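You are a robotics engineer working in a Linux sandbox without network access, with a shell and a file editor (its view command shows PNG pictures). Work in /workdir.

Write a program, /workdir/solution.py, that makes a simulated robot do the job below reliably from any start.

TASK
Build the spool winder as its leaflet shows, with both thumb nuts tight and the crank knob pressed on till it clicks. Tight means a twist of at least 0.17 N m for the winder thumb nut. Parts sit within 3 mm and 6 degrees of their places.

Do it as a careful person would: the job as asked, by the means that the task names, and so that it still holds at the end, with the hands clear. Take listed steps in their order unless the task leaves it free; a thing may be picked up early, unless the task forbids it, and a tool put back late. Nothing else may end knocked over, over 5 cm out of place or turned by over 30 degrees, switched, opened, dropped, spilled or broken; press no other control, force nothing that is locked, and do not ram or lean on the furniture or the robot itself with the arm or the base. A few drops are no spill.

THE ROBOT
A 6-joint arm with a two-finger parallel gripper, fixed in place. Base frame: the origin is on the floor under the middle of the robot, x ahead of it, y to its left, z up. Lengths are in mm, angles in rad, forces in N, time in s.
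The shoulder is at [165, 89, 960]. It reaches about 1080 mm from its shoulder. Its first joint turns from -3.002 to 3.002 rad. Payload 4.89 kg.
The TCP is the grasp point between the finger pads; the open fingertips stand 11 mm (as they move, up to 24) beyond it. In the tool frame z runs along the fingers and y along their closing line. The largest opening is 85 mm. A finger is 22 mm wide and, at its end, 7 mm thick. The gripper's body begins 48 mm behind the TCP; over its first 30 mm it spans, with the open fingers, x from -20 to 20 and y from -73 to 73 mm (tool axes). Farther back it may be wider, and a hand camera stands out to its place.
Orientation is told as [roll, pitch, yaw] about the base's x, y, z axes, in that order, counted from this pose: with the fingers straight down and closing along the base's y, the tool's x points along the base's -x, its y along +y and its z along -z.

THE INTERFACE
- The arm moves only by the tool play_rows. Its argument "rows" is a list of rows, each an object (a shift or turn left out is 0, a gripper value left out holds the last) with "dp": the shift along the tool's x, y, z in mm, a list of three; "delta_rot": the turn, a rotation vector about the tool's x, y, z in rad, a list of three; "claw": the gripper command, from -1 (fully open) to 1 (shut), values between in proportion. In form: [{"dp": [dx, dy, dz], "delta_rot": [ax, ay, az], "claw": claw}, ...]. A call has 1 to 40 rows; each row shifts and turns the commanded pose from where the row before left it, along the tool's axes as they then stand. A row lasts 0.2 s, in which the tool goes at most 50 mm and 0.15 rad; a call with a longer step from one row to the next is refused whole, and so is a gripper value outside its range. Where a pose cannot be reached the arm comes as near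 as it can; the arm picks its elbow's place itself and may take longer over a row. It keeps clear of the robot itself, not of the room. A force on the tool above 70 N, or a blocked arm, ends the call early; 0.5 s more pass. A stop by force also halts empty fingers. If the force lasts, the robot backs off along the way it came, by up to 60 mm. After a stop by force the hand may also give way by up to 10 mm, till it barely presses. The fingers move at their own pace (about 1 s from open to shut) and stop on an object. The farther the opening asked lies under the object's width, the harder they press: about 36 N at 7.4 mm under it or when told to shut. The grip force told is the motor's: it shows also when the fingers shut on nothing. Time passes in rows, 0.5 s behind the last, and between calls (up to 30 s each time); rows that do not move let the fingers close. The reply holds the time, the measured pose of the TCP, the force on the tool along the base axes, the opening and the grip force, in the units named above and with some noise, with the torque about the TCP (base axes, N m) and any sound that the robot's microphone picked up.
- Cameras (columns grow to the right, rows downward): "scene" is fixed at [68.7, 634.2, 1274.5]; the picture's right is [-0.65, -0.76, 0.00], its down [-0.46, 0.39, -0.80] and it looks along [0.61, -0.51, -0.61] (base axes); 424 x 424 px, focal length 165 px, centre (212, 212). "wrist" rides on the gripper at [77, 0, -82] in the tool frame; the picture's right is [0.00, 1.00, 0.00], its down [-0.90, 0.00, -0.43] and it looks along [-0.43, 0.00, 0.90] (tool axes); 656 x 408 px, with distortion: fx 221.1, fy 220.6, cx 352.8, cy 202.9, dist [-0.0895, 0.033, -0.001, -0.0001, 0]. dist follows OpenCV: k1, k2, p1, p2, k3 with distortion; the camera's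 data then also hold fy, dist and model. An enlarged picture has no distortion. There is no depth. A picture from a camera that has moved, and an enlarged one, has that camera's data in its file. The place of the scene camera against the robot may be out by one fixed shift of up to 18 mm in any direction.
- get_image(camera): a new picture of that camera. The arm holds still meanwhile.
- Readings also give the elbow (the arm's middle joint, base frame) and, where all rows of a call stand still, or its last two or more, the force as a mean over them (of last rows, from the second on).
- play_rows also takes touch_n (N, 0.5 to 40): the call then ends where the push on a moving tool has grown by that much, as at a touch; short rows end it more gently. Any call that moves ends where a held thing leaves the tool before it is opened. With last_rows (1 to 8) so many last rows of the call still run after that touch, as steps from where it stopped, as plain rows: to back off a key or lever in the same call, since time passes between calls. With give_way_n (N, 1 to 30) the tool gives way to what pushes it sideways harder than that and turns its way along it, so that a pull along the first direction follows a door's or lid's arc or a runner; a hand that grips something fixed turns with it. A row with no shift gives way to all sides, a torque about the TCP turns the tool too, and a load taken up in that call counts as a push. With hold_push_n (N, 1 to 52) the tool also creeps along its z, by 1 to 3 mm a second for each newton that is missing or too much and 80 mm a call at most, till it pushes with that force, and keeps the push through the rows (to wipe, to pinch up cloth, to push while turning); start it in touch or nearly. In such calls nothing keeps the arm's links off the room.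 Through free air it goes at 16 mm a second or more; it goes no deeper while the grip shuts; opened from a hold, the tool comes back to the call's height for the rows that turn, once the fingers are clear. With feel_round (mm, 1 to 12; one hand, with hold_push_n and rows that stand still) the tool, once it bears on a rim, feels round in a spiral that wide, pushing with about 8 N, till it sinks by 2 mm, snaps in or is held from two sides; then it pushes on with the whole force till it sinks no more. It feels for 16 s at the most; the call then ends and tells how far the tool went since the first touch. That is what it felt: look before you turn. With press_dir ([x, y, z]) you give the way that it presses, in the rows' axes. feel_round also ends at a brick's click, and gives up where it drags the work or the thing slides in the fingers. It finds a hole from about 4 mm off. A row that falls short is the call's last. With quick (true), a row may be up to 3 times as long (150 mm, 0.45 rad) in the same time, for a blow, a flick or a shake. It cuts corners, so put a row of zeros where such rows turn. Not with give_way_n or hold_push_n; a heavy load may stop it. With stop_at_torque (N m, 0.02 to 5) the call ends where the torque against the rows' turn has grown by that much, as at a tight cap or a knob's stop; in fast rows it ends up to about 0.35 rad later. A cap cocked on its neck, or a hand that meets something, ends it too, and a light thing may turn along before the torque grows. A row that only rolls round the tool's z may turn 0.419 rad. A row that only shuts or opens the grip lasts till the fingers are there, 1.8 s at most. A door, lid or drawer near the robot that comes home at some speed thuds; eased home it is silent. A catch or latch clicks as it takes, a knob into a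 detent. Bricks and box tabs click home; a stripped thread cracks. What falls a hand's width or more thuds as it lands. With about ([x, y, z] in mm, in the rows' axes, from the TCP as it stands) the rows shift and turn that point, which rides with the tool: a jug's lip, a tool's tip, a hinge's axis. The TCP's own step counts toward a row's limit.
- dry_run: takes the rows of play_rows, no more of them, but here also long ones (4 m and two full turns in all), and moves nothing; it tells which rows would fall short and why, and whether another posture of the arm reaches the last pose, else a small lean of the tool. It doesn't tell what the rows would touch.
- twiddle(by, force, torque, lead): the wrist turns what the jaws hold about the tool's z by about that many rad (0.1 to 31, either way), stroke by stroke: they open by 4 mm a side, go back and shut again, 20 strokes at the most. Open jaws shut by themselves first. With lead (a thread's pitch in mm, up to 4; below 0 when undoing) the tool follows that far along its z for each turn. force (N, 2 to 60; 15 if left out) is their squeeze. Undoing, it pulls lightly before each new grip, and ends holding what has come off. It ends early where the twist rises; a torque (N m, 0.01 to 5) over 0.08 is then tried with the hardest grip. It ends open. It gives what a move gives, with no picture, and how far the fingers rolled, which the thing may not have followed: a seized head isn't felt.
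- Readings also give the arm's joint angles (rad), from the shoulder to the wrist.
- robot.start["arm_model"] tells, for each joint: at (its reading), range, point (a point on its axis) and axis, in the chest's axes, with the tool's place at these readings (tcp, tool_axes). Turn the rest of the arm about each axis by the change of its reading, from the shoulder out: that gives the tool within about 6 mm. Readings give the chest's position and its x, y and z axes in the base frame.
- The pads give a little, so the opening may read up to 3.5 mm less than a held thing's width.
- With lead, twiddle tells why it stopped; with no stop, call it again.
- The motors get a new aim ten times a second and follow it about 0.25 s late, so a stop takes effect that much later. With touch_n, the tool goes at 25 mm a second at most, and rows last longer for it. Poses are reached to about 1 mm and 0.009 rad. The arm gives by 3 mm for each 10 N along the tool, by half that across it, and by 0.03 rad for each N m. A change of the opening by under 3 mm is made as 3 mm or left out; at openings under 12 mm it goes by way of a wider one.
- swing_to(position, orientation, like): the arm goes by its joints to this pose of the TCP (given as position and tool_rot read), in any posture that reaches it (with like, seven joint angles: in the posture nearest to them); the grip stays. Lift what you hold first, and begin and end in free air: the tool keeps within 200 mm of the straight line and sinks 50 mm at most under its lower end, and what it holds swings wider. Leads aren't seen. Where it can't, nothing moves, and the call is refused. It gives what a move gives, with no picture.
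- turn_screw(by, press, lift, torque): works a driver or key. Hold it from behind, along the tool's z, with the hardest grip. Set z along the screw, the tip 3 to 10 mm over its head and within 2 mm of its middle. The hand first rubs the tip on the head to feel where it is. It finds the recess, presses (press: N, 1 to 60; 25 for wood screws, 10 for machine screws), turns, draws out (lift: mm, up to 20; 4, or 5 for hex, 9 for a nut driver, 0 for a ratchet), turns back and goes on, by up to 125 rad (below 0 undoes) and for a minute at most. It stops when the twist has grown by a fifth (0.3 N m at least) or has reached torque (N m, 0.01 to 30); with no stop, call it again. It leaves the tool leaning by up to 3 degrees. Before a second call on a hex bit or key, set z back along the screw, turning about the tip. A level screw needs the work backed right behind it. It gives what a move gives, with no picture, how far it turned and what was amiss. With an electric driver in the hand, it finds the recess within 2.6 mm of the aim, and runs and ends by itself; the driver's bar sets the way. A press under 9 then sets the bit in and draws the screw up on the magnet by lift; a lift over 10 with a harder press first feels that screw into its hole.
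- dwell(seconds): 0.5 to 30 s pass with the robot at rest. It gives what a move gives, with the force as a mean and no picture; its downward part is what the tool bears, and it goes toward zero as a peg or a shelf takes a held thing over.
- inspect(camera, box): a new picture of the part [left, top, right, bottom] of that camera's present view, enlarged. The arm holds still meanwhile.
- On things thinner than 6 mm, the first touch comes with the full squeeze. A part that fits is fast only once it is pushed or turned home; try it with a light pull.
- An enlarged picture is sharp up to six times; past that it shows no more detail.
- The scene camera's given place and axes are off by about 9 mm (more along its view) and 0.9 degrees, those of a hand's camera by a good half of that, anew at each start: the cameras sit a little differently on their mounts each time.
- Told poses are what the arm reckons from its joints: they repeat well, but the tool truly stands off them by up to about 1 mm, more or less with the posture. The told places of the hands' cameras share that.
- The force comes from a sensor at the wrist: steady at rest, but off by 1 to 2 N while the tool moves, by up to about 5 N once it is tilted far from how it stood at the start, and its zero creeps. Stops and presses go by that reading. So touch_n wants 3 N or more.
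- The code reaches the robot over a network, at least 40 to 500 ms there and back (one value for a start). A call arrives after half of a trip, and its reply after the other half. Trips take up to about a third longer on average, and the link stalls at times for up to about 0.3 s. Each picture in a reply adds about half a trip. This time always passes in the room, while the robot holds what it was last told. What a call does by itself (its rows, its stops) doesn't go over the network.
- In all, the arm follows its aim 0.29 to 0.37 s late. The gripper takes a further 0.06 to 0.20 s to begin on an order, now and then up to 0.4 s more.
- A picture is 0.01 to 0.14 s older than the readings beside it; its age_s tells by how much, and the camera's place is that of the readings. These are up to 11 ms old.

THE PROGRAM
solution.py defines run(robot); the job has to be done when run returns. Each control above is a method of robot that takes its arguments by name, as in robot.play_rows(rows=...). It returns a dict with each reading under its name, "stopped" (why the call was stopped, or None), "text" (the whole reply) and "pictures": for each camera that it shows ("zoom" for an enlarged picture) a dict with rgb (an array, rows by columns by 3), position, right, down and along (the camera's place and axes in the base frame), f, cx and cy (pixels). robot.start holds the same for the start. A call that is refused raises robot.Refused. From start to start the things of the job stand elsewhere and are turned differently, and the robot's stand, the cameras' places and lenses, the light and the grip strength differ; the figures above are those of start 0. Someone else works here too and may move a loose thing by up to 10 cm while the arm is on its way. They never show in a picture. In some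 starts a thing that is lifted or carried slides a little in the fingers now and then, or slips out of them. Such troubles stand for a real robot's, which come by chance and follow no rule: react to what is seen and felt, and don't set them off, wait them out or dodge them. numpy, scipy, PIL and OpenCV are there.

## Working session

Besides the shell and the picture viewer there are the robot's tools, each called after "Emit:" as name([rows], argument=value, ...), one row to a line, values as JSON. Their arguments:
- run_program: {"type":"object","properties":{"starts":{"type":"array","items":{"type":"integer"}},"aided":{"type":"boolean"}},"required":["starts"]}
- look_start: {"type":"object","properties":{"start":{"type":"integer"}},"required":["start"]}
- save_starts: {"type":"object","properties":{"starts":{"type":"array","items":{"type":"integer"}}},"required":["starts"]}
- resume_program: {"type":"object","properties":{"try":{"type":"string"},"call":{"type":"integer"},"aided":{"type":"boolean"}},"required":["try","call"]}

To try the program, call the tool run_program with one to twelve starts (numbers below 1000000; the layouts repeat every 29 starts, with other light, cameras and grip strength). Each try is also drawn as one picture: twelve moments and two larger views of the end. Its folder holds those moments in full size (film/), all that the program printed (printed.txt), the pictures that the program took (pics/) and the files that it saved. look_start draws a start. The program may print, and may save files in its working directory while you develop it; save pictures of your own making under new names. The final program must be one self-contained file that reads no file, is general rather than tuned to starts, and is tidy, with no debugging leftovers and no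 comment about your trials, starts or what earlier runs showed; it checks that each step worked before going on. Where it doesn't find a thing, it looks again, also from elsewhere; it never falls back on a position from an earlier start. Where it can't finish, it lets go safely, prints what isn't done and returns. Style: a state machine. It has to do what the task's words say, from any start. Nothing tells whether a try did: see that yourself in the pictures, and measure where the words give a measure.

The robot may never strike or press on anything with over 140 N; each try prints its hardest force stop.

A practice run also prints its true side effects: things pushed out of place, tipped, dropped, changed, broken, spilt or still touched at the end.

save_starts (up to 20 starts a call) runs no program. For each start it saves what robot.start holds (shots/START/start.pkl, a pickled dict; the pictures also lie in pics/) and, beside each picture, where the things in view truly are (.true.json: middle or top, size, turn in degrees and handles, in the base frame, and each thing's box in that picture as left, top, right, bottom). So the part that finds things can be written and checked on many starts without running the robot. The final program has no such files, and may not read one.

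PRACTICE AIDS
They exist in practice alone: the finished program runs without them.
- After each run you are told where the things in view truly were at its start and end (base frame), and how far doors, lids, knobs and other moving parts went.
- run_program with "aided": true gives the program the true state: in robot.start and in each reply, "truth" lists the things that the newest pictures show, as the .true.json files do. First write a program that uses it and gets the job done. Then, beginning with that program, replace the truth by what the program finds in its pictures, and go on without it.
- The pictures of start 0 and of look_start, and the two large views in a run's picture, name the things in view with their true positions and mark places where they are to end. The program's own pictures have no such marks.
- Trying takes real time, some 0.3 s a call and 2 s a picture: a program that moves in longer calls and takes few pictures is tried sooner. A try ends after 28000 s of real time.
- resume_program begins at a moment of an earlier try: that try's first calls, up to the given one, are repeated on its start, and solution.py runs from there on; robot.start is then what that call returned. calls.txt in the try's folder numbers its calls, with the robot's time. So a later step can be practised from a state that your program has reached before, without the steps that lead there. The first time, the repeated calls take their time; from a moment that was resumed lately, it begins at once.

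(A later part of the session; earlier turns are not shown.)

View /workdir/tmp/a.png

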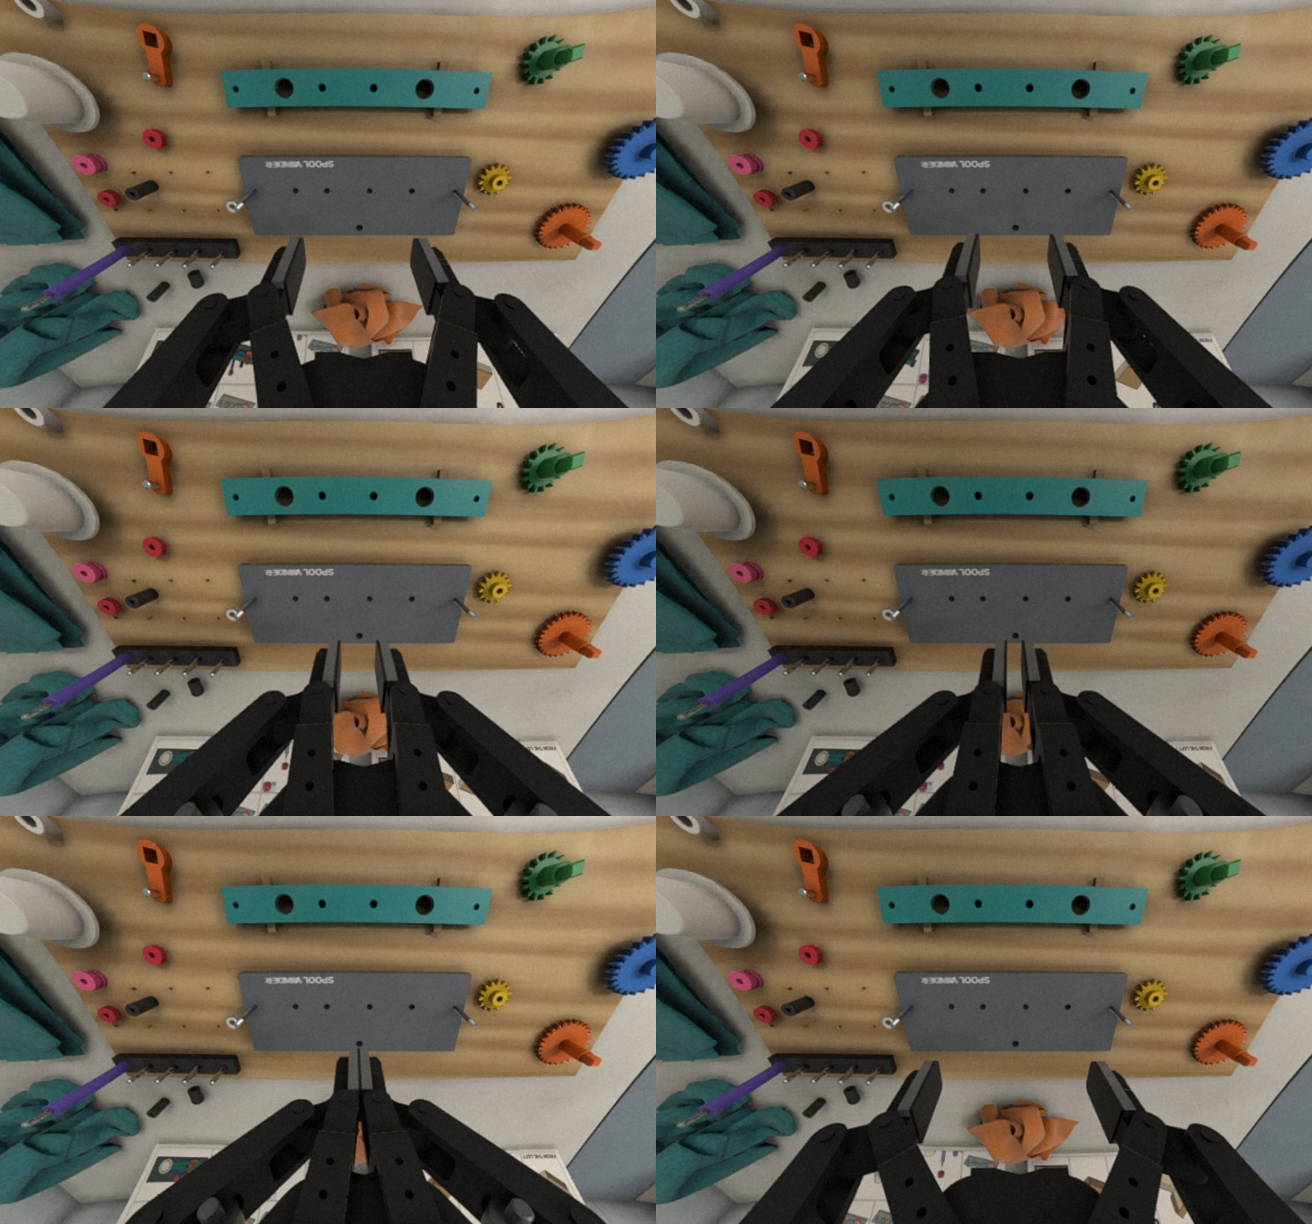

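```bash
cd /workdir; cat > dev/lib0.py <<'EOF'
import numpy as np, cv2, pickle, time
from scipy.spatial.transform import Rotation as Rot
R0=np.diag([-1.,1.,-1.])
Z=np.array([0,0,1.])
def rpy2R(r): return Rot.from_euler('xyz',r).as_matrix()@R0
def R2rpy(R): return Rot.from_matrix(R@R0.T).as_euler('xyz')
def Rz(a): return Rot.from_euler('z',a).as_matrix()
def Ry(a): return Rot.from_euler('y',a).as_matrix()
CAMP=np.array([77.,0,-82]); CAMR=np.array([[0,1,0],[-0.9028,0,-0.43],[-0.43,0,0.9028]])
class A:
    def __init__(s,robot):
        s.r=robot; s.last=robot.start; s.cp=s.p; s.cR=s.R; s.shots=[]
    @property
    def p(s): return np.array(s.last['position'],float)
    @property
    def R(s): return rpy2R(s.last['tool_rot'])
    def rows_to(s,p0,R0_,p,R,step=45,rstep=0.14):
        rv=Rot.from_matrix(R0_.T@R).as_rotvec()
        n=int(max(1,np.ceil(np.linalg.norm(p-p0)/step),np.ceil(np.linalg.norm(rv)/rstep)))
        rows=[];Rc=R0_
        for i in range(n):
            rows.append({'dp':(Rc.T@(p-p0)/n).tolist(),'delta_rot':(rv/n).tolist()})
            Rc=Rc@Rot.from_rotvec(rv/n).as_matrix()
        return rows
    def show(s,tag):
        l=s.last
        print(tag,l['position'],l['tool_rot'],'F',l['force'],'T',l['ft_torque'],'op',l['opening'],l['finger_force'],'t',l['clock'],l['stopped'],[ (k,v) for k,v in l.items() if k not in ('stopped', 'text', 'clock', 'position', 'tool_rot', 'force', 'ft_torque', 'opening', 'finger_force', 'joint angles', 'elbow', "joints allow a turn about the tool's z of", 'chest position', 'chest axes', 'truth', 'pictures')])
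    def go(s,p,R=None,claw=None,step=45,quiet=False,**kw):
        if R is None: R=s.cR
        p=np.array(p,float)
        rows=s.rows_to(s.cp,s.cR,p,R,step)
        if claw is not None:
            for r in rows: r['claw']=claw
        for i in range(0,len(rows),40):
            s.last=s.r.play_rows(rows=rows[i:i+40],**kw)
        s.cp,s.cR=p,R
        if s.last['stopped']: s.cp,s.cR=s.p,s.R
        if not quiet: s.show('go %s'%p.round(1))
        return s.last
    def grip(s,w):
        s.last=s.r.play_rows(rows=[{'claw':float(np.clip(1-2*w/85.,-1,1))}]); s.show('grip %s'%w)
    def px(s,P):
        q=CAMR@(s.R.T@(np.array(P)-s.p)-CAMP)
        x,y=q[0]/q[2],q[1]/q[2]; r2=x*x+y*y; k=1-0.0895*r2+0.033*r2*r2
        return np.array([352.8+221.1*x*k,202.9+220.6*y*k]),q[2]
    def zoom(s,P,size,tag=''):
        c,d=s.px(P); h=max(34,221*size/d/2); w=h*1.6
        r=s.r.inspect(camera='wrist',box=[float(max(0,c[0]-w)),float(max(0,c[1]-h)),float(min(656,c[0]+w)),float(min(408,c[1]+h))])
        s.shots.append(dict(tag=tag,pic=r['pictures']['zoom'],p=s.p,R=s.R,P=np.array(P),truth=r.get('truth'),op=s.last['opening']))
        return r
    def snap(s,tag=''):
        r=s.r.get_image(camera='wrist')
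        s.shots.append(dict(tag=tag,pic=r['pictures']['wrist'],p=s.p,R=s.R,truth=r.get('truth'),op=s.last['opening']))
        return r
    def cam_to(s,P,yaw,elev,dist,**kw):
        # camera looks at P from azimuth yaw, elevation elev
        R=Rz(yaw)@Ry(0.4445-(np.pi/2-elev))@R0
        d=R@CAMR[2]
        return s.go(np.array(P)-d*dist-R@CAMP,R,**kw)
    def save(s,n='shots.pkl'): pickle.dump(s.shots,open(n,'wb'))
EOF
cat dev/lib0.py > solution.py; cat >> solution.py <<'EOF'
def run(robot):
    a=A(robot)
    yaw=np.radians(45)
    u=np.array([np.cos(-yaw),np.sin(-yaw),0]); v=np.array([np.cos(yaw),np.sin(yaw),0])
    c=np.array([566.,150.,0])
    a.go(c+Z*1000,Rz(yaw)@R0)
    things=[('crankgear',[396,454,779],110),('double',[281,394,765],95),('idler',[438,300,759],60),('spindle',[323,211,773],70),('crank',[633,-98,763],70),('hub',[742,-147,780],90),
     ('nut',[721,-62,756],40),('spacer',[675,-187,755],40),('pillar',[795,-40,766],50),('knob',[917,96,750],50),('axle',[836,71,776],80),('post',[925,-18,810],130),('stud',np.array([595,181,790])+u*138-v*0,100)]
    for n,P,sz in things:
        a.cam_to(P,yaw,np.pi/2,230,quiet=True); a.zoom(P,sz,n)
    a.go(c+Z*1000,Rz(yaw)@R0)
    for n,P,sz in things:
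        a.cam_to(P,yaw,np.radians(30),260,quiet=True); a.zoom(P,sz,n)
    a.save()
EOF
cat > dev/mont.py <<'EOF'
import cv2,numpy as np,pickle,sys,glob
def mont(ims,cols,out,w=656,h=410,gain=1.0,labels=None,flip=False):
    t=[]
    for i,im in enumerate(ims):
        if flip: im=im[::-1,::-1]
        s=min(w/im.shape[1],h/im.shape[0]); im=cv2.resize(np.ascontiguousarray(im),None,fx=s,fy=s,interpolation=cv2.INTER_AREA if s<1 else cv2.INTER_CUBIC)
        c=np.zeros((h,w,3),np.uint8); c[:im.shape[0],:im.shape[1]]=(im[:h,:w].astype(float)*gain).clip(0,255)
        if labels: cv2.putText(c,str(labels[i]),(4,16),0,0.55,(255,255,0),1,cv2.LINE_AA)
        t.append(c)
    while len(t)%cols: t.append(np.zeros((h,w,3),np.uint8))
    cv2.imwrite(out,np.vstack([np.hstack(t[i:i+cols]) for i in range(0,len(t),cols)])[:,:,::-1])
def lastrun(): return sorted(glob.glob('/workdir/runs/*'),key=lambda s:int(s.split('/')[-1].split('_')[0]))[-1]
def sq(im):
    h,w=im.shape[:2]
    return im[:,max(0,(w-h)//2):(w+h)//2]
EOF
```

```text
(no output)
```

Emit:
run_program(starts=[0], aided=true)

```text
start 0: the program ran to its end; ended at 57 s after 54 calls; force stops 0; side effects: none; picture: runs/007_start0/film.png
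truly, at the start (base frame, mm): steel axle middle [806.0, 100.0, 776.0], turned -45.0 degrees; steel axle middle [836.0, 71.0, 776.0], turned -45.0 degrees; steel axle middle [865.0, 41.0, 776.0], turned -45.0 degrees; steel axle middle [895.0, 11.0, 776.0], turned -45.0 degrees; gear spacer middle [730.0, 66.0, 755.0], turned 128.0 degrees; gear spacer middle [675.0, -187.0, 755.0], turned -155.0 degrees; bridge pillar middle [795.0, -40.0, 766.0], turned 31.0 degrees; crank gear middle [396.0, 454.0, 779.0], turned -45.0 degrees; double gear middle [281.0, 394.0, 765.0], turned 85.0 degrees; idler gear middle [438.0, 300.0, 759.0], turned 57.0 degrees; spindle gear middle [323.0, 211.0, 773.0], turned -117.0 degrees; gear bridge middle [497.0, 84.0, 764.0], turned -45.0 degrees; winder crank middle [633.0, -98.0, 763.0], turned 34.0 degrees; spool hub middle [742.0, -147.0, 780.0], turned -45.0 degrees; winder thumb nut middle [721.0, -62.0, 756.0], turned -154.0 degrees; crank knob middle [917.0, 96.0, 750.0], turned -129.0 degrees
truly, at the end (base frame, mm): steel axle middle [806.0, 100.0, 776.0], turned -45.0 degrees; steel axle middle [836.0, 71.0, 776.0], turned -45.0 degrees; steel axle middle [865.0, 41.0, 776.0], turned -45.0 degrees; steel axle middle [895.0, 11.0, 776.0], turned -45.0 degrees; gear spacer middle [730.0, 66.0, 755.0], turned 128.0 degrees; bridge pillar middle [795.0, -40.0, 766.0], turned 31.0 degrees; bridge pillar middle [989.0, 60.0, 757.0], turned -105.0 degrees; crank gear middle [396.0, 454.0, 779.0], turned -45.0 degrees; double gear middle [281.0, 394.0, 765.0], turned 85.0 degrees; idler gear middle [438.0, 300.0, 759.0], turned 57.0 degrees; spindle gear middle [323.0, 211.0, 773.0], turned -117.0 degrees; gear bridge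 middle [497.0, 84.0, 764.0], turned -45.0 degrees; winder crank middle [633.0, -98.0, 763.0], turned 34.0 degrees; spool hub middle [742.0, -147.0, 780.0], turned -45.0 degrees; guide post middle [925.0, -18.0, 810.0], turned -45.0 degrees; guide roller middle [817.0, -110.0, 757.0], turned -25.0 degrees
go [ 566.  150. 1000.] [565.8, 150.2, 1000.0] [-0.004, 0.0, 0.785] F [-0.2, 0.1, 0.2] T [0.0, -0.05, -0.01] op 85.3 0.1 t 3.3 None []
go [ 566.  150. 1000.] [496.7, 91.7, 999.0] [-0.01, -0.009, 0.787] F [0.0, 0.3, -0.3] T [-0.01, 0.03, -0.01] op 85.3 0.2 t 31.8 None []
```

```bash
cd /workdir; ls runs/007_start0; python3 -c "
import sys; sys.path.insert(0,'dev')
from mont import *
S=pickle.load(open(lastrun()+'/shots.pkl','rb'))
mont([sq(s['pic']['rgb']) for s in S[:13]],5,'tmp/a.png',400,400,1.5,[s['tag'] for s in S],True)
mont([sq(s['pic']['rgb']) for s in S[13:]],5,'tmp/b.png',400,400,1.5,[s['tag'] for s in S],True)
for s in S[:3]: print({k:v for k,v in s['pic'].items() if k!='rgb'},s['pic']['rgb'].shape, [t['name'] for t in s['truth']])
"
```

```text
calls.txt
film
film.png
pics
printed.txt
shots.pkl
solution.py
{'position': array([ 395.3,  454.7, 1008.7]), 'right': array([-7.075e-01,  7.067e-01, -6.000e-04]), 'down': array([0.7067, 0.7075, 0.0015]), 'along': array([ 1.5e-03,  5.0e-04, -1.0e+00]), 'f': 841.5, 'cx': 326.0, 'cy': 205.3, 'age_s': 0.109} (412, 656, 3) ['steel axle', 'steel axle', 'steel axle', 'steel axle', 'gear spacer', 'gear spacer', 'bridge pillar', 'crank gear', 'double gear', 'idler gear', 'spindle gear', 'gear bridge', 'winder crank', 'spool hub', 'winder thumb nut', 'crank knob']
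{'position': array([280.7, 394.6, 994.7]), 'right': array([-7.076e-01,  7.066e-01, -4.000e-04]), 'down': array([0.7066, 0.7076, 0.0024]), 'along': array([ 0.002 ,  0.0014, -1.    ]), 'f': 979.7, 'cx': 324.3, 'cy': 206.2, 'age_s': 0.088} (412, 656, 3) ['steel axle', 'steel axle', 'steel axle', 'steel axle', 'gear spacer', 'gear spacer', 'bridge pillar', 'crank gear', 'double gear', 'idler gear', 'spindle gear', 'gear bridge', 'winder crank', 'spool hub', 'winder thumb nut', 'crank knob']
{'position': array([437.9, 300.8, 988.4]), 'right': array([-0.707 ,  0.7072,  0.001 ]), 'down': array([0.7072, 0.707 , 0.0013]), 'along': array([ 2.0e-04,  1.7e-03, -1.0e+00]), 'f': 1323.3, 'cx': 326.1, 'cy': 208.1, 'age_s': 0.118} (412, 656, 3) ['steel axle', 'steel axle', 'steel axle', 'steel axle', 'gear spacer', 'gear spacer', 'bridge pillar', 'crank gear', 'double gear', 'idler gear', 'spindle gear', 'gear bridge', 'winder crank', 'spool hub', 'winder thumb nut', 'crank knob']
```

View /workdir/tmp/a.png

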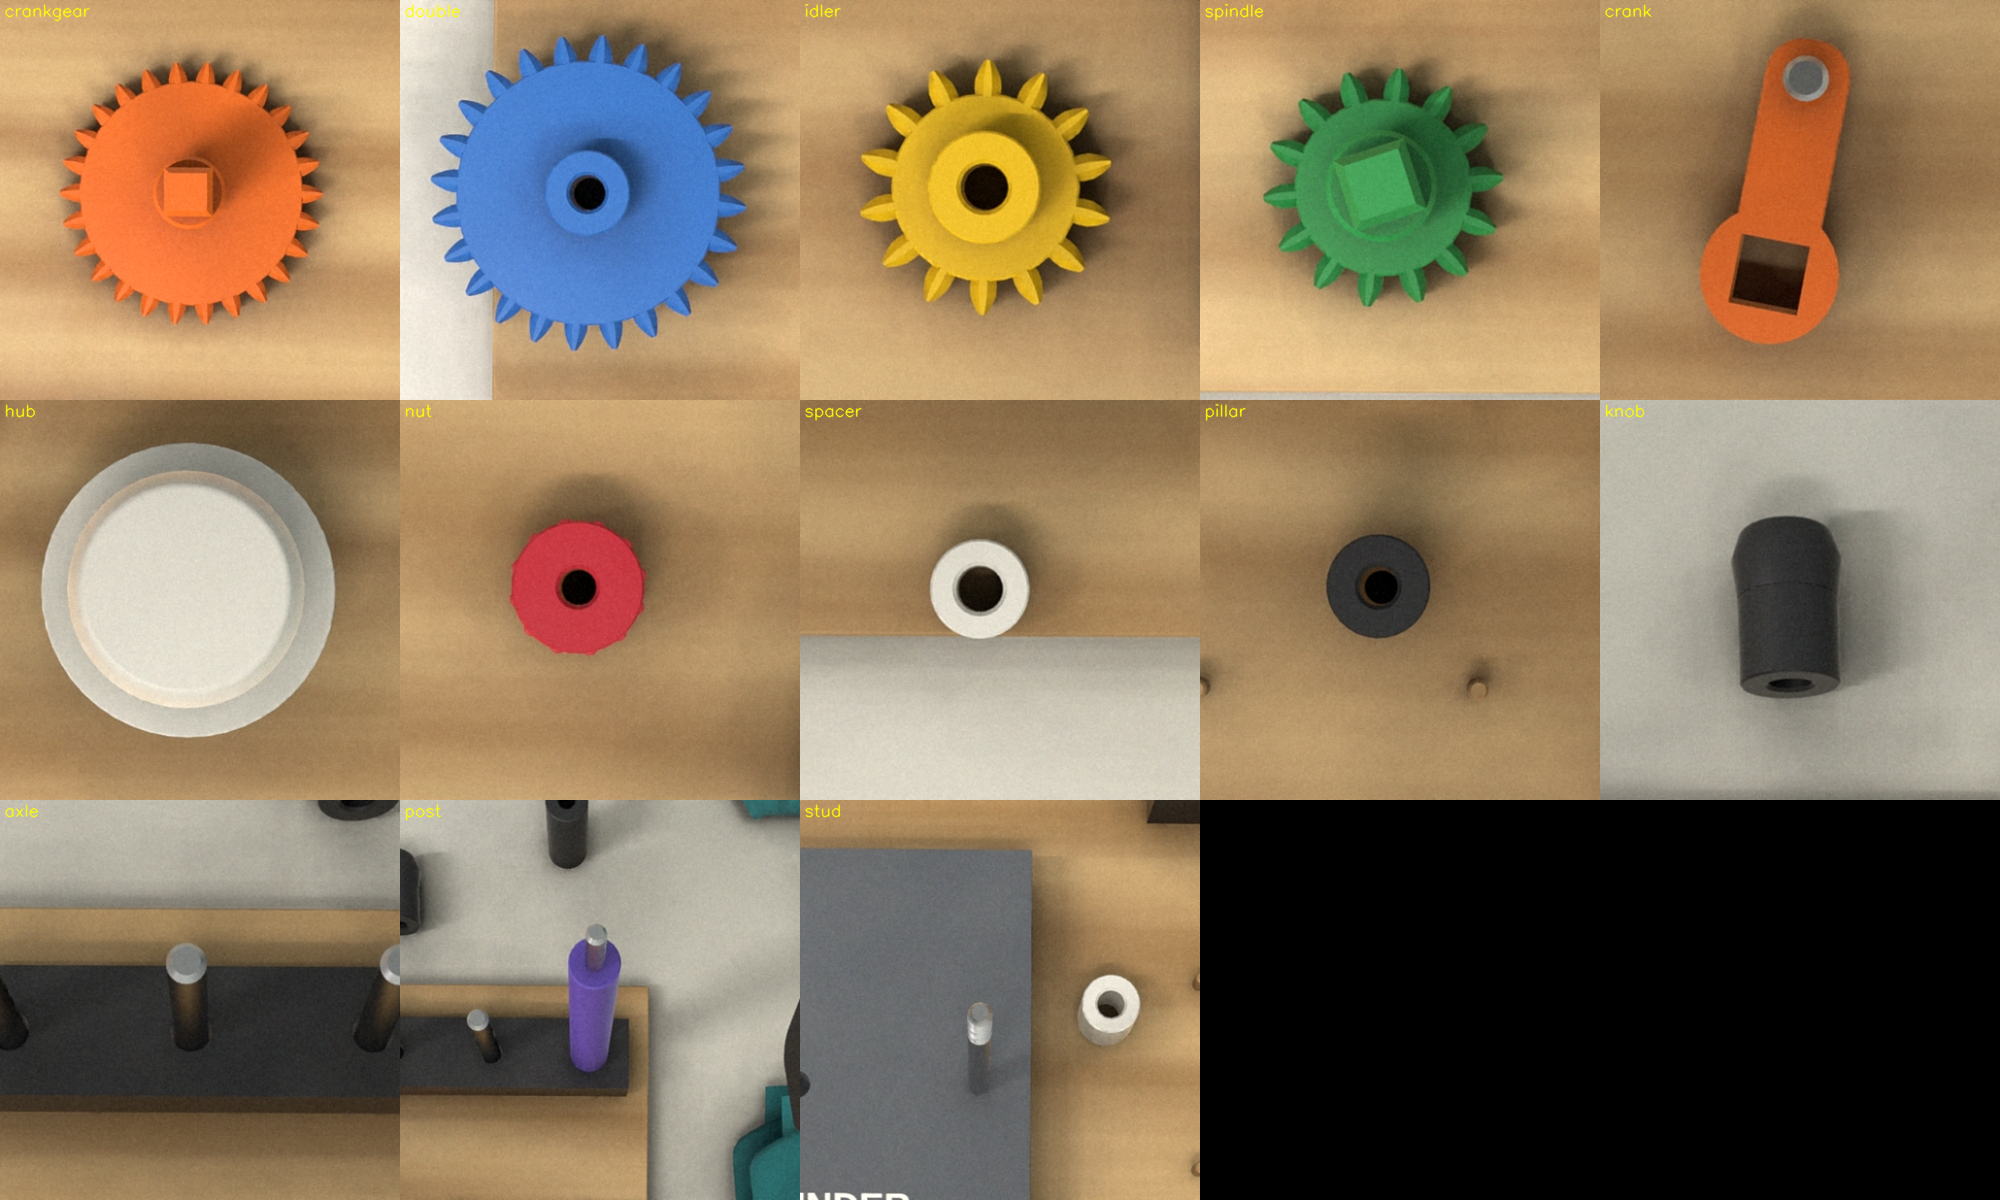

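View /workdir/tmp/b.png

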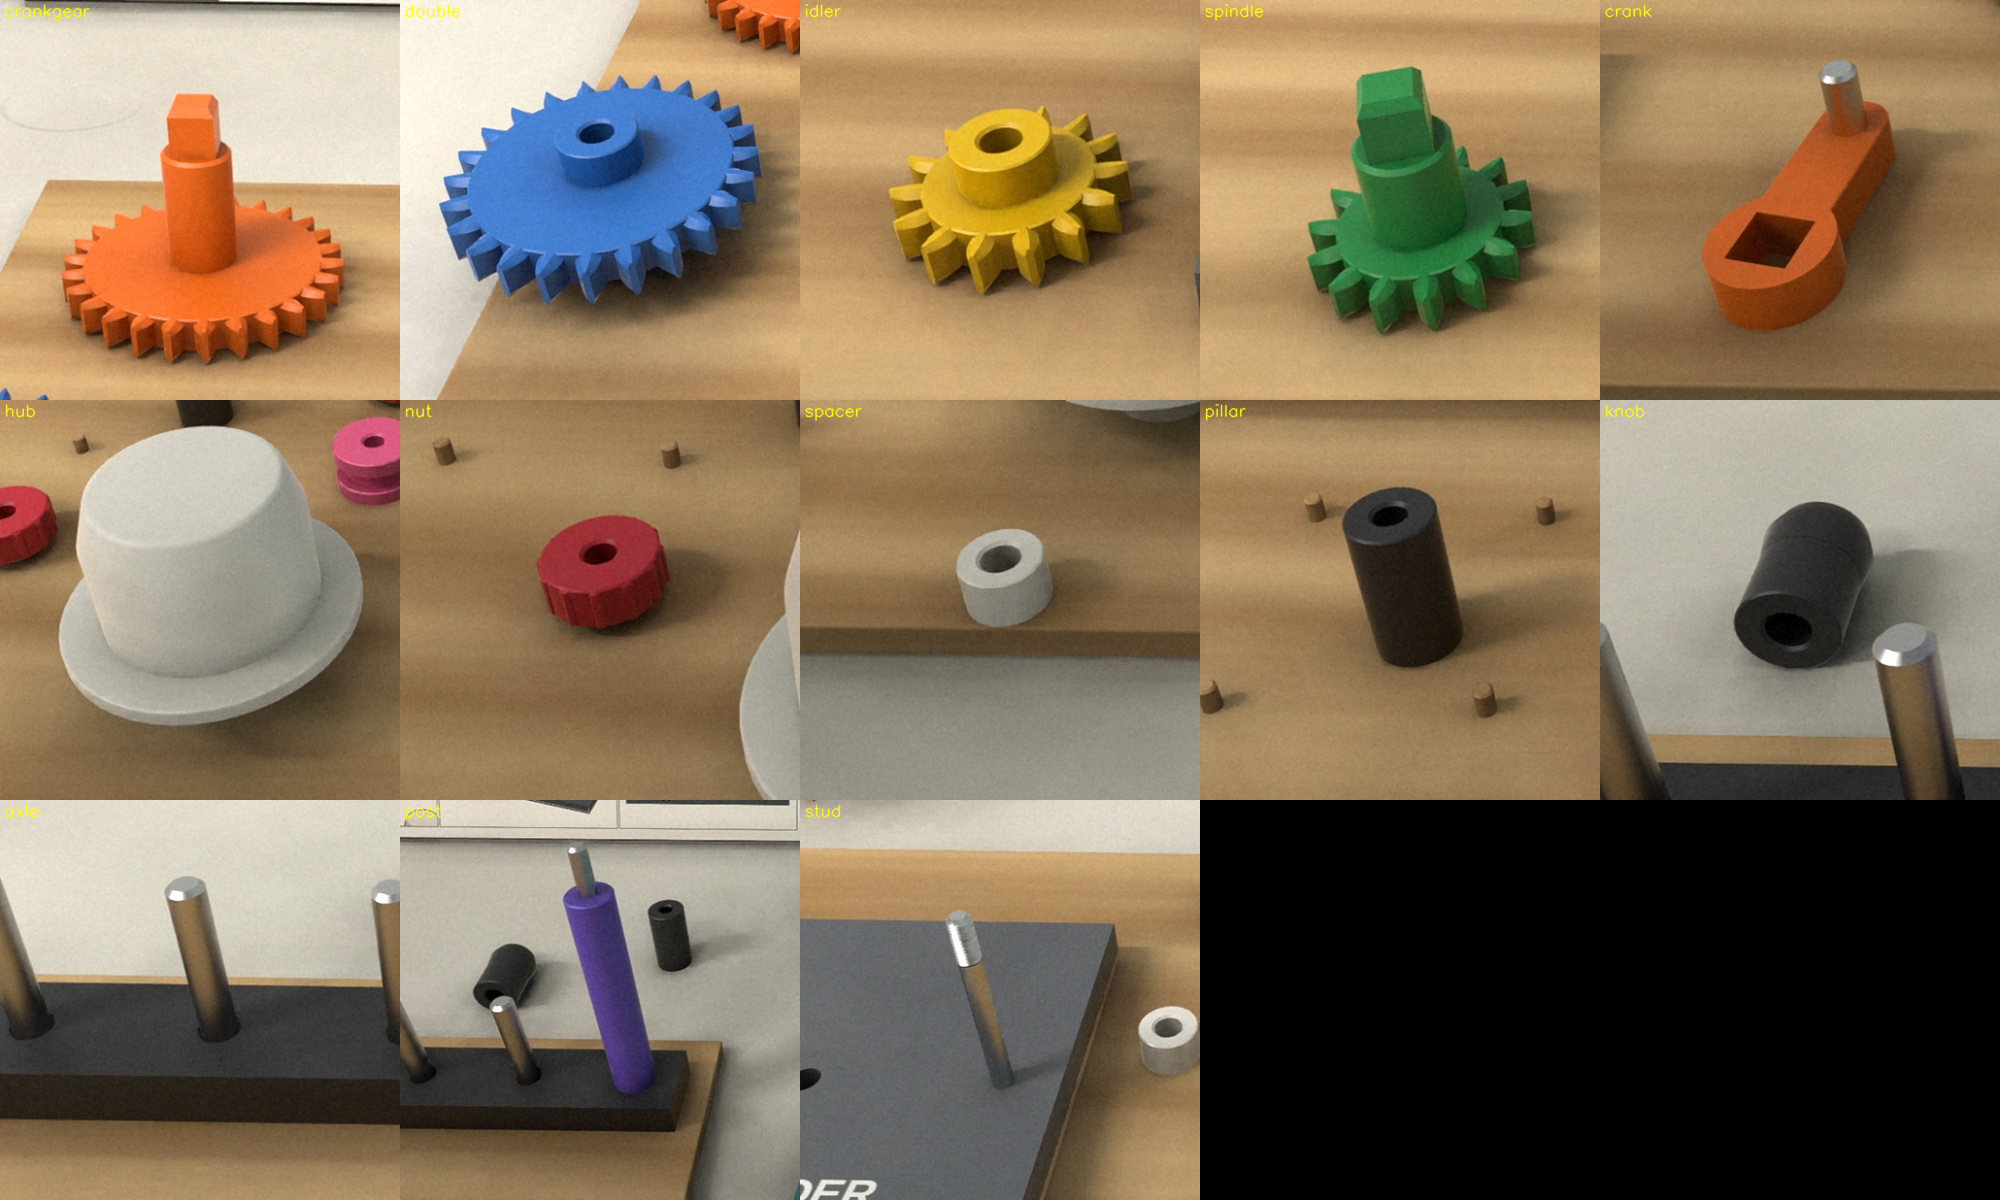

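```bash
cd /workdir; python3 -c "
import json,pickle,numpy as np
allp={}
for s in range(20):
    t=json.load(open(f'shots/{s}/pics/000_scene.true.json'))['things']
    b=[x for x in t if x['name']=='gear bridge'][0]
    y=np.radians(b['yaw']); u=np.array([np.cos(y),np.sin(y)]); v=np.array([-u[1],u[0]])
    c=np.array(b['centre'][:2])+2*u+95.5*v
    out=[]
    for x in t:
        d=np.array(x['centre'][:2])-c; r=np.hypot(x['centre'][0]-60,x['centre'][1])
        allp.setdefault(x['name'],[]).append((d@u,d@v,r))
        if x['tilt']>1: out.append('%s(%d,%d,z%d) t%d r%d'%(x['name'].split()[-1] if 'gear'!=x['name'].split()[-1] else x['name'],d@u,d@v,x['centre'][2],x['tilt'],r))
    print(s,b['yaw'],'cu %d cv %d'%(c@u,c@v),'J1 uv',np.round([(np.array([60,0])-c)@u,(np.array([60,0])-c)@v]),out)
for k,p in allp.items():
    p=np.array(p); print(k,len(p),p.min(0).round(),p.max(0).round())
"

```

```text
0 -45.0 cu 294 cv 506 J1 uv [-252. -464.] ['knob(286,209,z750) t88 r862']
1 -45.0 cu 294 cv 555 J1 uv [-252. -513.] ['knob(316,38,z759) t88 r792']
2 -45.0 cu 343 cv 506 J1 uv [-301. -464.] []
3 -45.0 cu 243 cv 556 J1 uv [-201. -514.] ['double gear(-414,-23,z761) t19 r535', 'nut(99,178,z749) t20 r754', 'nut(-28,-178,z751) t51 r377']
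4 0.0 cu 344 cv 556 J1 uv [-284. -556.] ['pillar(351,186,z749) t90 r977', 'roller(376,-179,z753) t30 r760']
5 -45.0 cu 344 cv 606 J1 uv [-302. -564.] ['pillar(289,187,z749) t90 r955', 'roller(103,-178,z753) t31 r559', 'nut(98,178,z749) t20 r843']
6 -45.0 cu 394 cv 506 J1 uv [-352. -464.] ['crank gear(-434,109,z774) t7 r579', 'knob(338,-46,z759) t88 r806']
7 0.0 cu 394 cv 556 J1 uv [-334. -556.] []
8 0.0 cu 394 cv 506 J1 uv [-334. -506.] ['pillar(80,-190,z749) t90 r520']
9 -45.0 cu 294 cv 555 J1 uv [-252. -513.] ['knob(193,214,z750) t88 r853']
10 0.0 cu 444 cv 506 J1 uv [-384. -506.] ['crank gear(-412,111,z777) t12 r618', 'roller(295,-179,z753) t30 r753']
11 -90.0 cu -105 cv 606 J1 uv [ 106. -546.] []
12 0.0 cu 394 cv 506 J1 uv [-334. -506.] ['crank gear(-414,104,z777) t11 r616']
13 -45.0 cu 294 cv 506 J1 uv [-252. -464.] ['nut(-5,183,z752) t90 r692']
14 -45.0 cu 243 cv 556 J1 uv [-201. -514.] ['spacer(224,-190,z746) t180 r534', 'crank gear(-434,103,z774) t7 r659', 'knob(301,212,z750) t88 r883']
15 -45.0 cu 243 cv 606 J1 uv [-201. -564.] ['spacer(73,178,z750) t38 r791']
16 -45.0 cu 343 cv 506 J1 uv [-301. -464.] ['pillar(338,190,z749) t90 r915', 'crank gear(-414,33,z777) t11 r509']
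17 -45.0 cu 243 cv 606 J1 uv [-201. -564.] ['roller(320,178,z753) t28 r907']
18 -45.0 cu 294 cv 506 J1 uv [-252. -464.] ['spacer(155,186,z749) t90 r767', 'crank gear(-416,92,z776) t10 r580']
19 0.0 cu 344 cv 556 J1 uv [-284. -556.] []
steel axle 58 [204. 134. 688.] [332. 136. 959.]
gear spacer 32 [ -64. -190.  495.] [393. 256. 984.]
bridge pillar 30 [  50. -190.  404.] [ 393.  279. 1063.]
crank gear 20 [-435.   33.  510.] [-264.  124.  807.]
double gear 20 [-432.  -64.  407.] [-279.  -14.  709.]
idler gear 20 [-300. -139.  377.] [-194.  139.  697.]
spindle gear 20 [-386. -144.  337.] [-196.  128.  631.]
gear bridge 20 [ -2. -96. 445.] [ -2. -96. 568.]
winder crank 20 [  11. -137.  529.] [258. 194. 890.]
spool hub 20 [ 175. -168.  583.] [360. 262. 897.]
winder thumb nut 18 [ -61. -178.  378.] [387. 196. 880.]
crank knob 5 [194. -47. 792.] [338. 215. 883.]
guide post 19 [373. 134. 731.] [373. 135. 992.]
guide roller 15 [ 103. -180.  559.] [376. 278. 942.]
winder base 2 [ -1.  42. 591.] [ -1.  42. 676.]
winder kit board 1 [  0.  -0. 639.] [  0.  -0. 639.]
```

```bash
cd /workdir
cat dev/lib0.py > solution.py; cat >> solution.py <<'EOF'
def run(robot):
    a=A(robot)
    yaw=np.radians(45)
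    u=np.array([np.cos(-yaw),np.sin(-yaw),0]); v=np.array([np.cos(yaw),np.sin(yaw),0])
    c=np.array([601.,185.,0])
    R=Rz(yaw)@R0
    a.go(np.array([350,400,1050.]),R)
    sc=robot.start['pictures']['scene']
    def sz():
        q=a.p+Z*70-sc['position']; x=sc['cx']+sc['f']*(q@sc['right'])/(q@sc['along']); y=sc['cy']+sc['f']*(q@sc['down'])/(q@sc['along']); h=sc['f']*140/(q@sc['along'])
        r=robot.inspect(camera='scene',box=[max(0,x-h),max(0,y-h),min(424,x+h),min(424,y+h)])
        a.shots.append(dict(tag='scene',pic=r['pictures']['zoom'],p=a.p,R=a.R,op=a.last['opening']))
    P=np.array([420,250,1150.]); d=P-sc['position']; az=np.arctan2(d[1],d[0])
    a.go(P,Rz(az+np.pi/2)@R0); sz(); a.go(P,Rz(az)@R0); sz(); a.grip(20); sz(); a.grip(0); sz()
    a.go(c+Z*900,R)
    log=[]
    for key,vec,n in (('dp',[0.15,0,0],16),('dp',[0,0.15,0],16),('dp',[0,0,0.15],16),('delta_rot',[0.0015,0,0],14),('delta_rot',[0,0.0015,0],14),('delta_rot',[0,0,0.0015],14)):
        for i in range(n):
            r=robot.play_rows(rows=[{key:vec}]); a.last=r
            log.append((key,vec,i,(R.T@(a.p-c-Z*900)).round(2).tolist(),Rot.from_matrix(R.T@a.R).as_rotvec().round(4).tolist()))
        robot.play_rows(rows=[{key:[-x*n for x in vec]}])
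    pickle.dump(log,open('log.pkl','wb'))
    for w in (0,20,50,85):
        a.grip(w)
        a.go(c+u*-100+v*-30+Z*790,R,quiet=True)
        a.go(c+u*-100+v*-30+Z*755,R,step=2,touch_n=4); print(a.last['text'].split('\n')[0:2])
        a.last=robot.dwell(seconds=0.5); a.show('dwell')
        a.go(c+u*-100+v*-30+Z*790,R)
    a.save()
EOF
```

```text
(no output)
```

Emit:
run_program(starts=[9], aided=true)

```text
start 9: the program ran to its end; ended at 154 s after 126 calls; force stops 0; side effects: none; picture: runs/008_start9/film.png
truly, at the start (base frame, mm): gear spacer middle [691.0, 29.0, 755.0], turned 13.0 degrees; gear spacer middle [634.0, -52.0, 755.0], turned 169.0 degrees; bridge pillar middle [964.0, 142.0, 757.0], turned -111.0 degrees; bridge pillar middle [956.0, 221.0, 757.0], turned 118.0 degrees; crank gear middle [375.0, 523.0, 779.0], turned 60.0 degrees; double gear middle [262.0, 447.0, 756.0], turned -180.0 degrees; idler gear middle [561.0, 422.0, 759.0], turned 133.0 degrees; spindle gear middle [491.0, 352.0, 773.0], turned -60.0 degrees; gear bridge middle [532.0, 119.0, 764.0], turned -45.0 degrees; winder crank middle [741.0, 258.0, 763.0], turned 17.0 degrees; spool hub middle [784.0, -94.0, 780.0], turned 160.0 degrees; guide post middle [960.0, 17.0, 810.0], turned -45.0 degrees; guide roller middle [863.0, -37.0, 757.0], turned 8.0 degrees; winder thumb nut middle [903.0, 156.0, 747.0], turned -122.0 degrees; winder thumb nut middle [711.0, -151.0, 756.0], turned 97.0 degrees; crank knob middle [890.0, 200.0, 750.0], turned -87.0 degrees
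truly, at the end (base frame, mm): steel axle middle [841.0, 136.0, 776.0], turned -45.0 degrees; steel axle middle [871.0, 106.0, 776.0], turned -45.0 degrees; steel axle middle [901.0, 76.0, 776.0], turned -45.0 degrees; steel axle middle [931.0, 47.0, 776.0], turned -45.0 degrees; bridge pillar middle [964.0, 142.0, 757.0], turned -111.0 degrees; crank gear middle [375.0, 523.0, 779.0], turned 60.0 degrees; double gear middle [262.0, 447.0, 756.0], turned -180.0 degrees; idler gear middle [561.0, 422.0, 759.0], turned 133.0 degrees; spindle gear middle [491.0, 352.0, 773.0], turned -60.0 degrees; gear bridge middle [532.0, 119.0, 764.0], turned -45.0 degrees; winder crank middle [741.0, 258.0, 763.0], turned 17.0 degrees; spool hub middle [784.0, -94.0, 780.0], turned 160.0 degrees; guide post middle [960.0, 17.0, 810.0], turned -45.0 degrees; guide roller middle [863.0, -37.0, 757.0], turned 8.0 degrees; winder thumb nut middle [903.0, 156.0, 747.0], turned -122.0 degrees; winder kit board middle [601.0, 185.0, 751.0], turned -45.0 degrees
orce on the tool changed by as much as was asked; the commanded pose now lies on the row's line, as far along as the tool got [('stopped in row 11', "the force on the tool changed by as much as was asked; the commanded pose now lies on the row's line, as far along as the tool got")]
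['clock: 133.2', 'position: [509.6, 234.2, 773.2]']
dwell [509.7, 234.2, 773.2] [0.005, 0.002, 0.784] F [0.3, 0.7, -0.8] T [-0.1, 0.06, -0.02] op 20.1 0.1 t 134.5 None [('mean force', [0.21, 0.67, -0.66])]
go [509.1 234.5 790. ] [508.4, 234.7, 789.9] [-0.003, -0.002, 0.784] F [0.6, 0.8, -0.8] T [-0.13, 0.07, 0.0] op 20.1 0.1 t 135.5 None []
grip 50 [508.4, 234.7, 789.9] [-0.003, -0.002, 0.784] F [0.7, 0.8, -0.9] T [-0.12, 0.08, 0.0] op 49.9 0.1 t 137.2 None [('mean force', [0.39, 0.57, -0.79])]
go [509.1 234.5 755. ] [508.5, 234.6, 770.1] [-0.002, -0.002, 0.784] F [0.1, 0.8, 0.2] T [-0.13, -0.01, 0.02] op 49.9 0.1 t 141.6 stopped in row 13: the force on the tool changed by as much as was asked; the commanded pose now lies on the row's line, as far along as the tool got [('stopped in row 13', "the force on the tool changed by as much as was asked; the commanded pose now lies on the row's line, as far along as the tool got")]
['clock: 141.6', 'position: [508.5, 234.6, 770.1]']
dwell [508.5, 234.6, 770.1] [-0.003, -0.002, 0.784] F [0.3, 1.0, 0.1] T [-0.15, 0.02, 0.02] op 49.9 0.0 t 142.9 None [('mean force', [0.14, 0.8, 0.01])]
go [509.1 234.5 790. ] [508.9, 234.9, 790.0] [-0.003, -0.002, 0.784] F [0.1, 0.6, -0.4] T [-0.07, -0.01, 0.0] op 49.9 0.0 t 143.9 None []
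grip 85 [508.9, 234.8, 789.9] [-0.003, -0.002, 0.793] F [-0.1, 0.8, -0.5] T [-0.09, -0.01, 0.0] op 84.9 0.1 t 145.7 None [('mean force', [-0.06, 0.59, -0.56])]
go [509.1 234.5 755. ] [508.8, 234.7, 760.1] [-0.002, 0.0, 0.793] F [0.1, 0.7, 0.5] T [-0.08, 0.03, 0.0] op 85.2 0.0 t 151.2 stopped in row 18: the force on the tool changed by as much as was asked; the commanded pose now lies on the row's line, as far along as the tool got [('stopped in row 18', "the force on the tool changed by as much as was asked; the commanded pose now lies on the row's line, as far along as the tool got")]
['clock: 151.2', 'position: [508.8, 234.7, 760.1]']
dwell [508.8, 234.7, 760.2] [-0.002, -0.002, 0.793] F [-0.2, 0.6, 0.3] T [-0.07, 0.0, 0.02] op 85.2 0.1 t 152.4 None [('mean force', [-0.1, 0.53, 0.32])]
go [509.1 234.5 790. ] [509.3, 234.6, 790.1] [-0.002, 0.0, 0.782] F [0.0, 1.1, 0.0] T [-0.16, -0.02, -0.01] op 84.9 0.0 t 153.5 None []
```

```bash
cd /workdir; python3 -c "
import sys; sys.path.insert(0,'dev')
from mont import *
S=pickle.load(open(lastrun()+'/shots.pkl','rb'))
mont([s['pic']['rgb'] for s in S],4,'tmp/a.png',480,480,1.5)
L=pickle.load(open(lastrun()+'/log.pkl','rb'))
k=None
for l in L:
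    ax=int(np.argmax(l[1]))
    if (l[0],ax)!=k: k=(l[0],ax); print('\n',k,end=' ')
    print(l[3][ax] if l[0]=='dp' else l[4][ax],end=' ')
"
```

```text
 ('dp', 0) -0.42 -0.42 0.42 0.42 0.42 0.42 0.42 0.42 0.42 0.42 0.42 0.42 0.42 1.77 1.77 1.77 
 ('dp', 1) -0.07 -0.07 -0.07 -0.07 -0.07 -0.07 1.2 1.2 1.2 1.13 1.13 1.13 1.13 1.13 1.13 1.13 
 ('dp', 2) 0.0 0.0 0.0 0.0 0.0 0.0 0.0 0.0 0.0 1.0 1.0 1.0 1.0 1.0 1.0 1.0 
 ('delta_rot', 0) 0.002 0.002 0.002 0.002 0.011 0.011 0.011 0.011 0.011 0.011 0.019 0.019 0.019 0.019 
 ('delta_rot', 1) 0.002 0.002 0.002 0.002 0.01 0.01 0.01 0.01 0.01 0.01 0.019 0.018 0.018 0.018 
 ('delta_rot', 2) 0.0024 0.0024 0.0024 0.0024 0.0104 0.0104 0.0104 0.0104 0.0104 0.0104 0.0194 0.0194 0.0194 0.0194 
```

View /workdir/tmp/a.png

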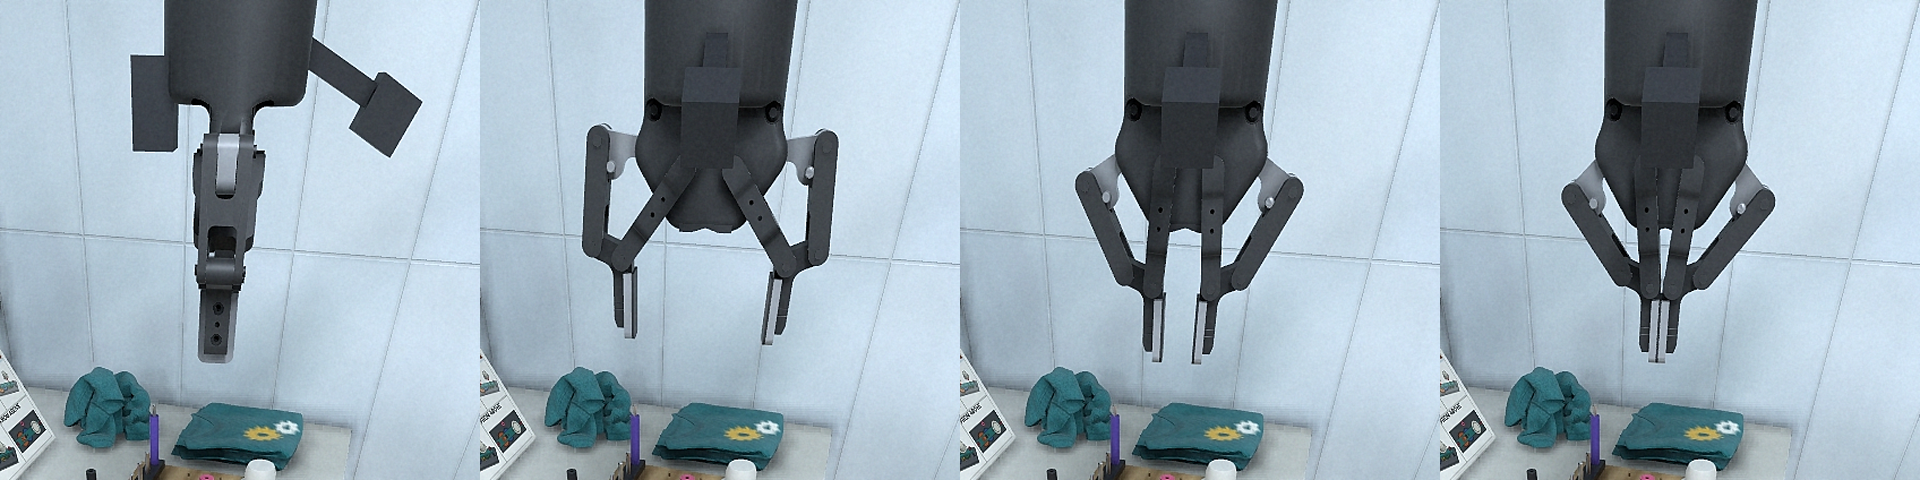

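```bash
cd /workdir; python3 -c "
import sys; sys.path.insert(0,'dev')
from mont import *
S=pickle.load(open(lastrun()+'/shots.pkl','rb'))
def bp(s,x,y,axis,off=0):
    p=s['pic']; k=p['rgb'].shape[0]/480
    d=p['along']+p['right']*(x*k-p['cx'])/p['f']+p['down']*(y*k-p['cy'])/p['f']
    o=s['R'].T@(p['position']-s['p']); d=s['R'].T@d
    t=(off*np.sign(o[axis])-o[axis])/d[axis]; return (o+t*d).round()
s=S[0]; print(s['pic']['rgb'].shape)
for n,x,y,o in [('tipL',198,361,45),('tipR',234,361,45),('camA',390,157,12),('camB',423,103,12),('camC',385,72,12),('camD',349,130,12),('boxA',133,151,12),('boxB',131,56,12),('boxC',177,151,12),('bodyL',166,100,0),('bodyR',306,100,0),('linkL',193,240,20),('linkR',263,160,20)]: print(n,bp(s,x,y,1,o))
for i,pts in ((1,[(629,338),(768,344),(613,325),(600,258),(583,245),(588,130),(835,135),(828,255),(710,232),(645,100),(785,100)]),(2,[(1158,362),(1197,363),(1142,352),(1140,300),(1115,280),(1076,185),(1303,185)]),(3,[(1657,362),(1641,352),(1638,300),(1612,282),(1562,195),(1775,195)])):
    print([bp(S[i],x-480*i,y,0,0).tolist() for x,y in pts])
print(bp(S[1],681-480,165,0,80),bp(S[1],733-480,165,0,80))
"
```

```text
(424, 424, 3)
tipL [-20.  45.  -6.]
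tipR [ 2. 45. -7.]
camA [ 76.  12. -98.]
camB [  87.   12. -118.]
camC [  65.   12. -129.]
camD [  53.   12. -108.]
boxA [-60.  12. -99.]
boxB [ -60.   12. -134.]
boxC [-36.  12. -99.]
bodyL [ -43.   -0. -119.]
bodyR [  30.    0. -119.]
linkL [-26.  20. -62.]
linkR [ 10.  20. -96.]
[[0.0, 55.0, -6.0], [0.0, -37.0, -5.0], [0.0, 66.0, -13.0], [0.0, 72.0, -50.0], [0.0, 82.0, -56.0], [0.0, 75.0, -107.0], [0.0, -58.0, -106.0], [0.0, -66.0, -53.0], [0.0, 5.0, -63.0], [0.0, 44.0, -119.0], [0.0, -29.0, -119.0]]
[[0.0, 22.0, 8.0], [0.0, -5.0, 8.0], [0.0, 33.0, 2.0], [0.0, 35.0, -28.0], [0.0, 51.0, -39.0], [0.0, 72.0, -84.0], [0.0, -56.0, -85.0]]
[[0.0, 9.0, 7.0], [0.0, 20.0, 2.0], [0.0, 23.0, -29.0], [0.0, 40.0, -38.0], [0.0, 69.0, -80.0], [0.0, -52.0, -81.0]]
[ 80.  19. -98.] [ 80.  -4. -99.]
```

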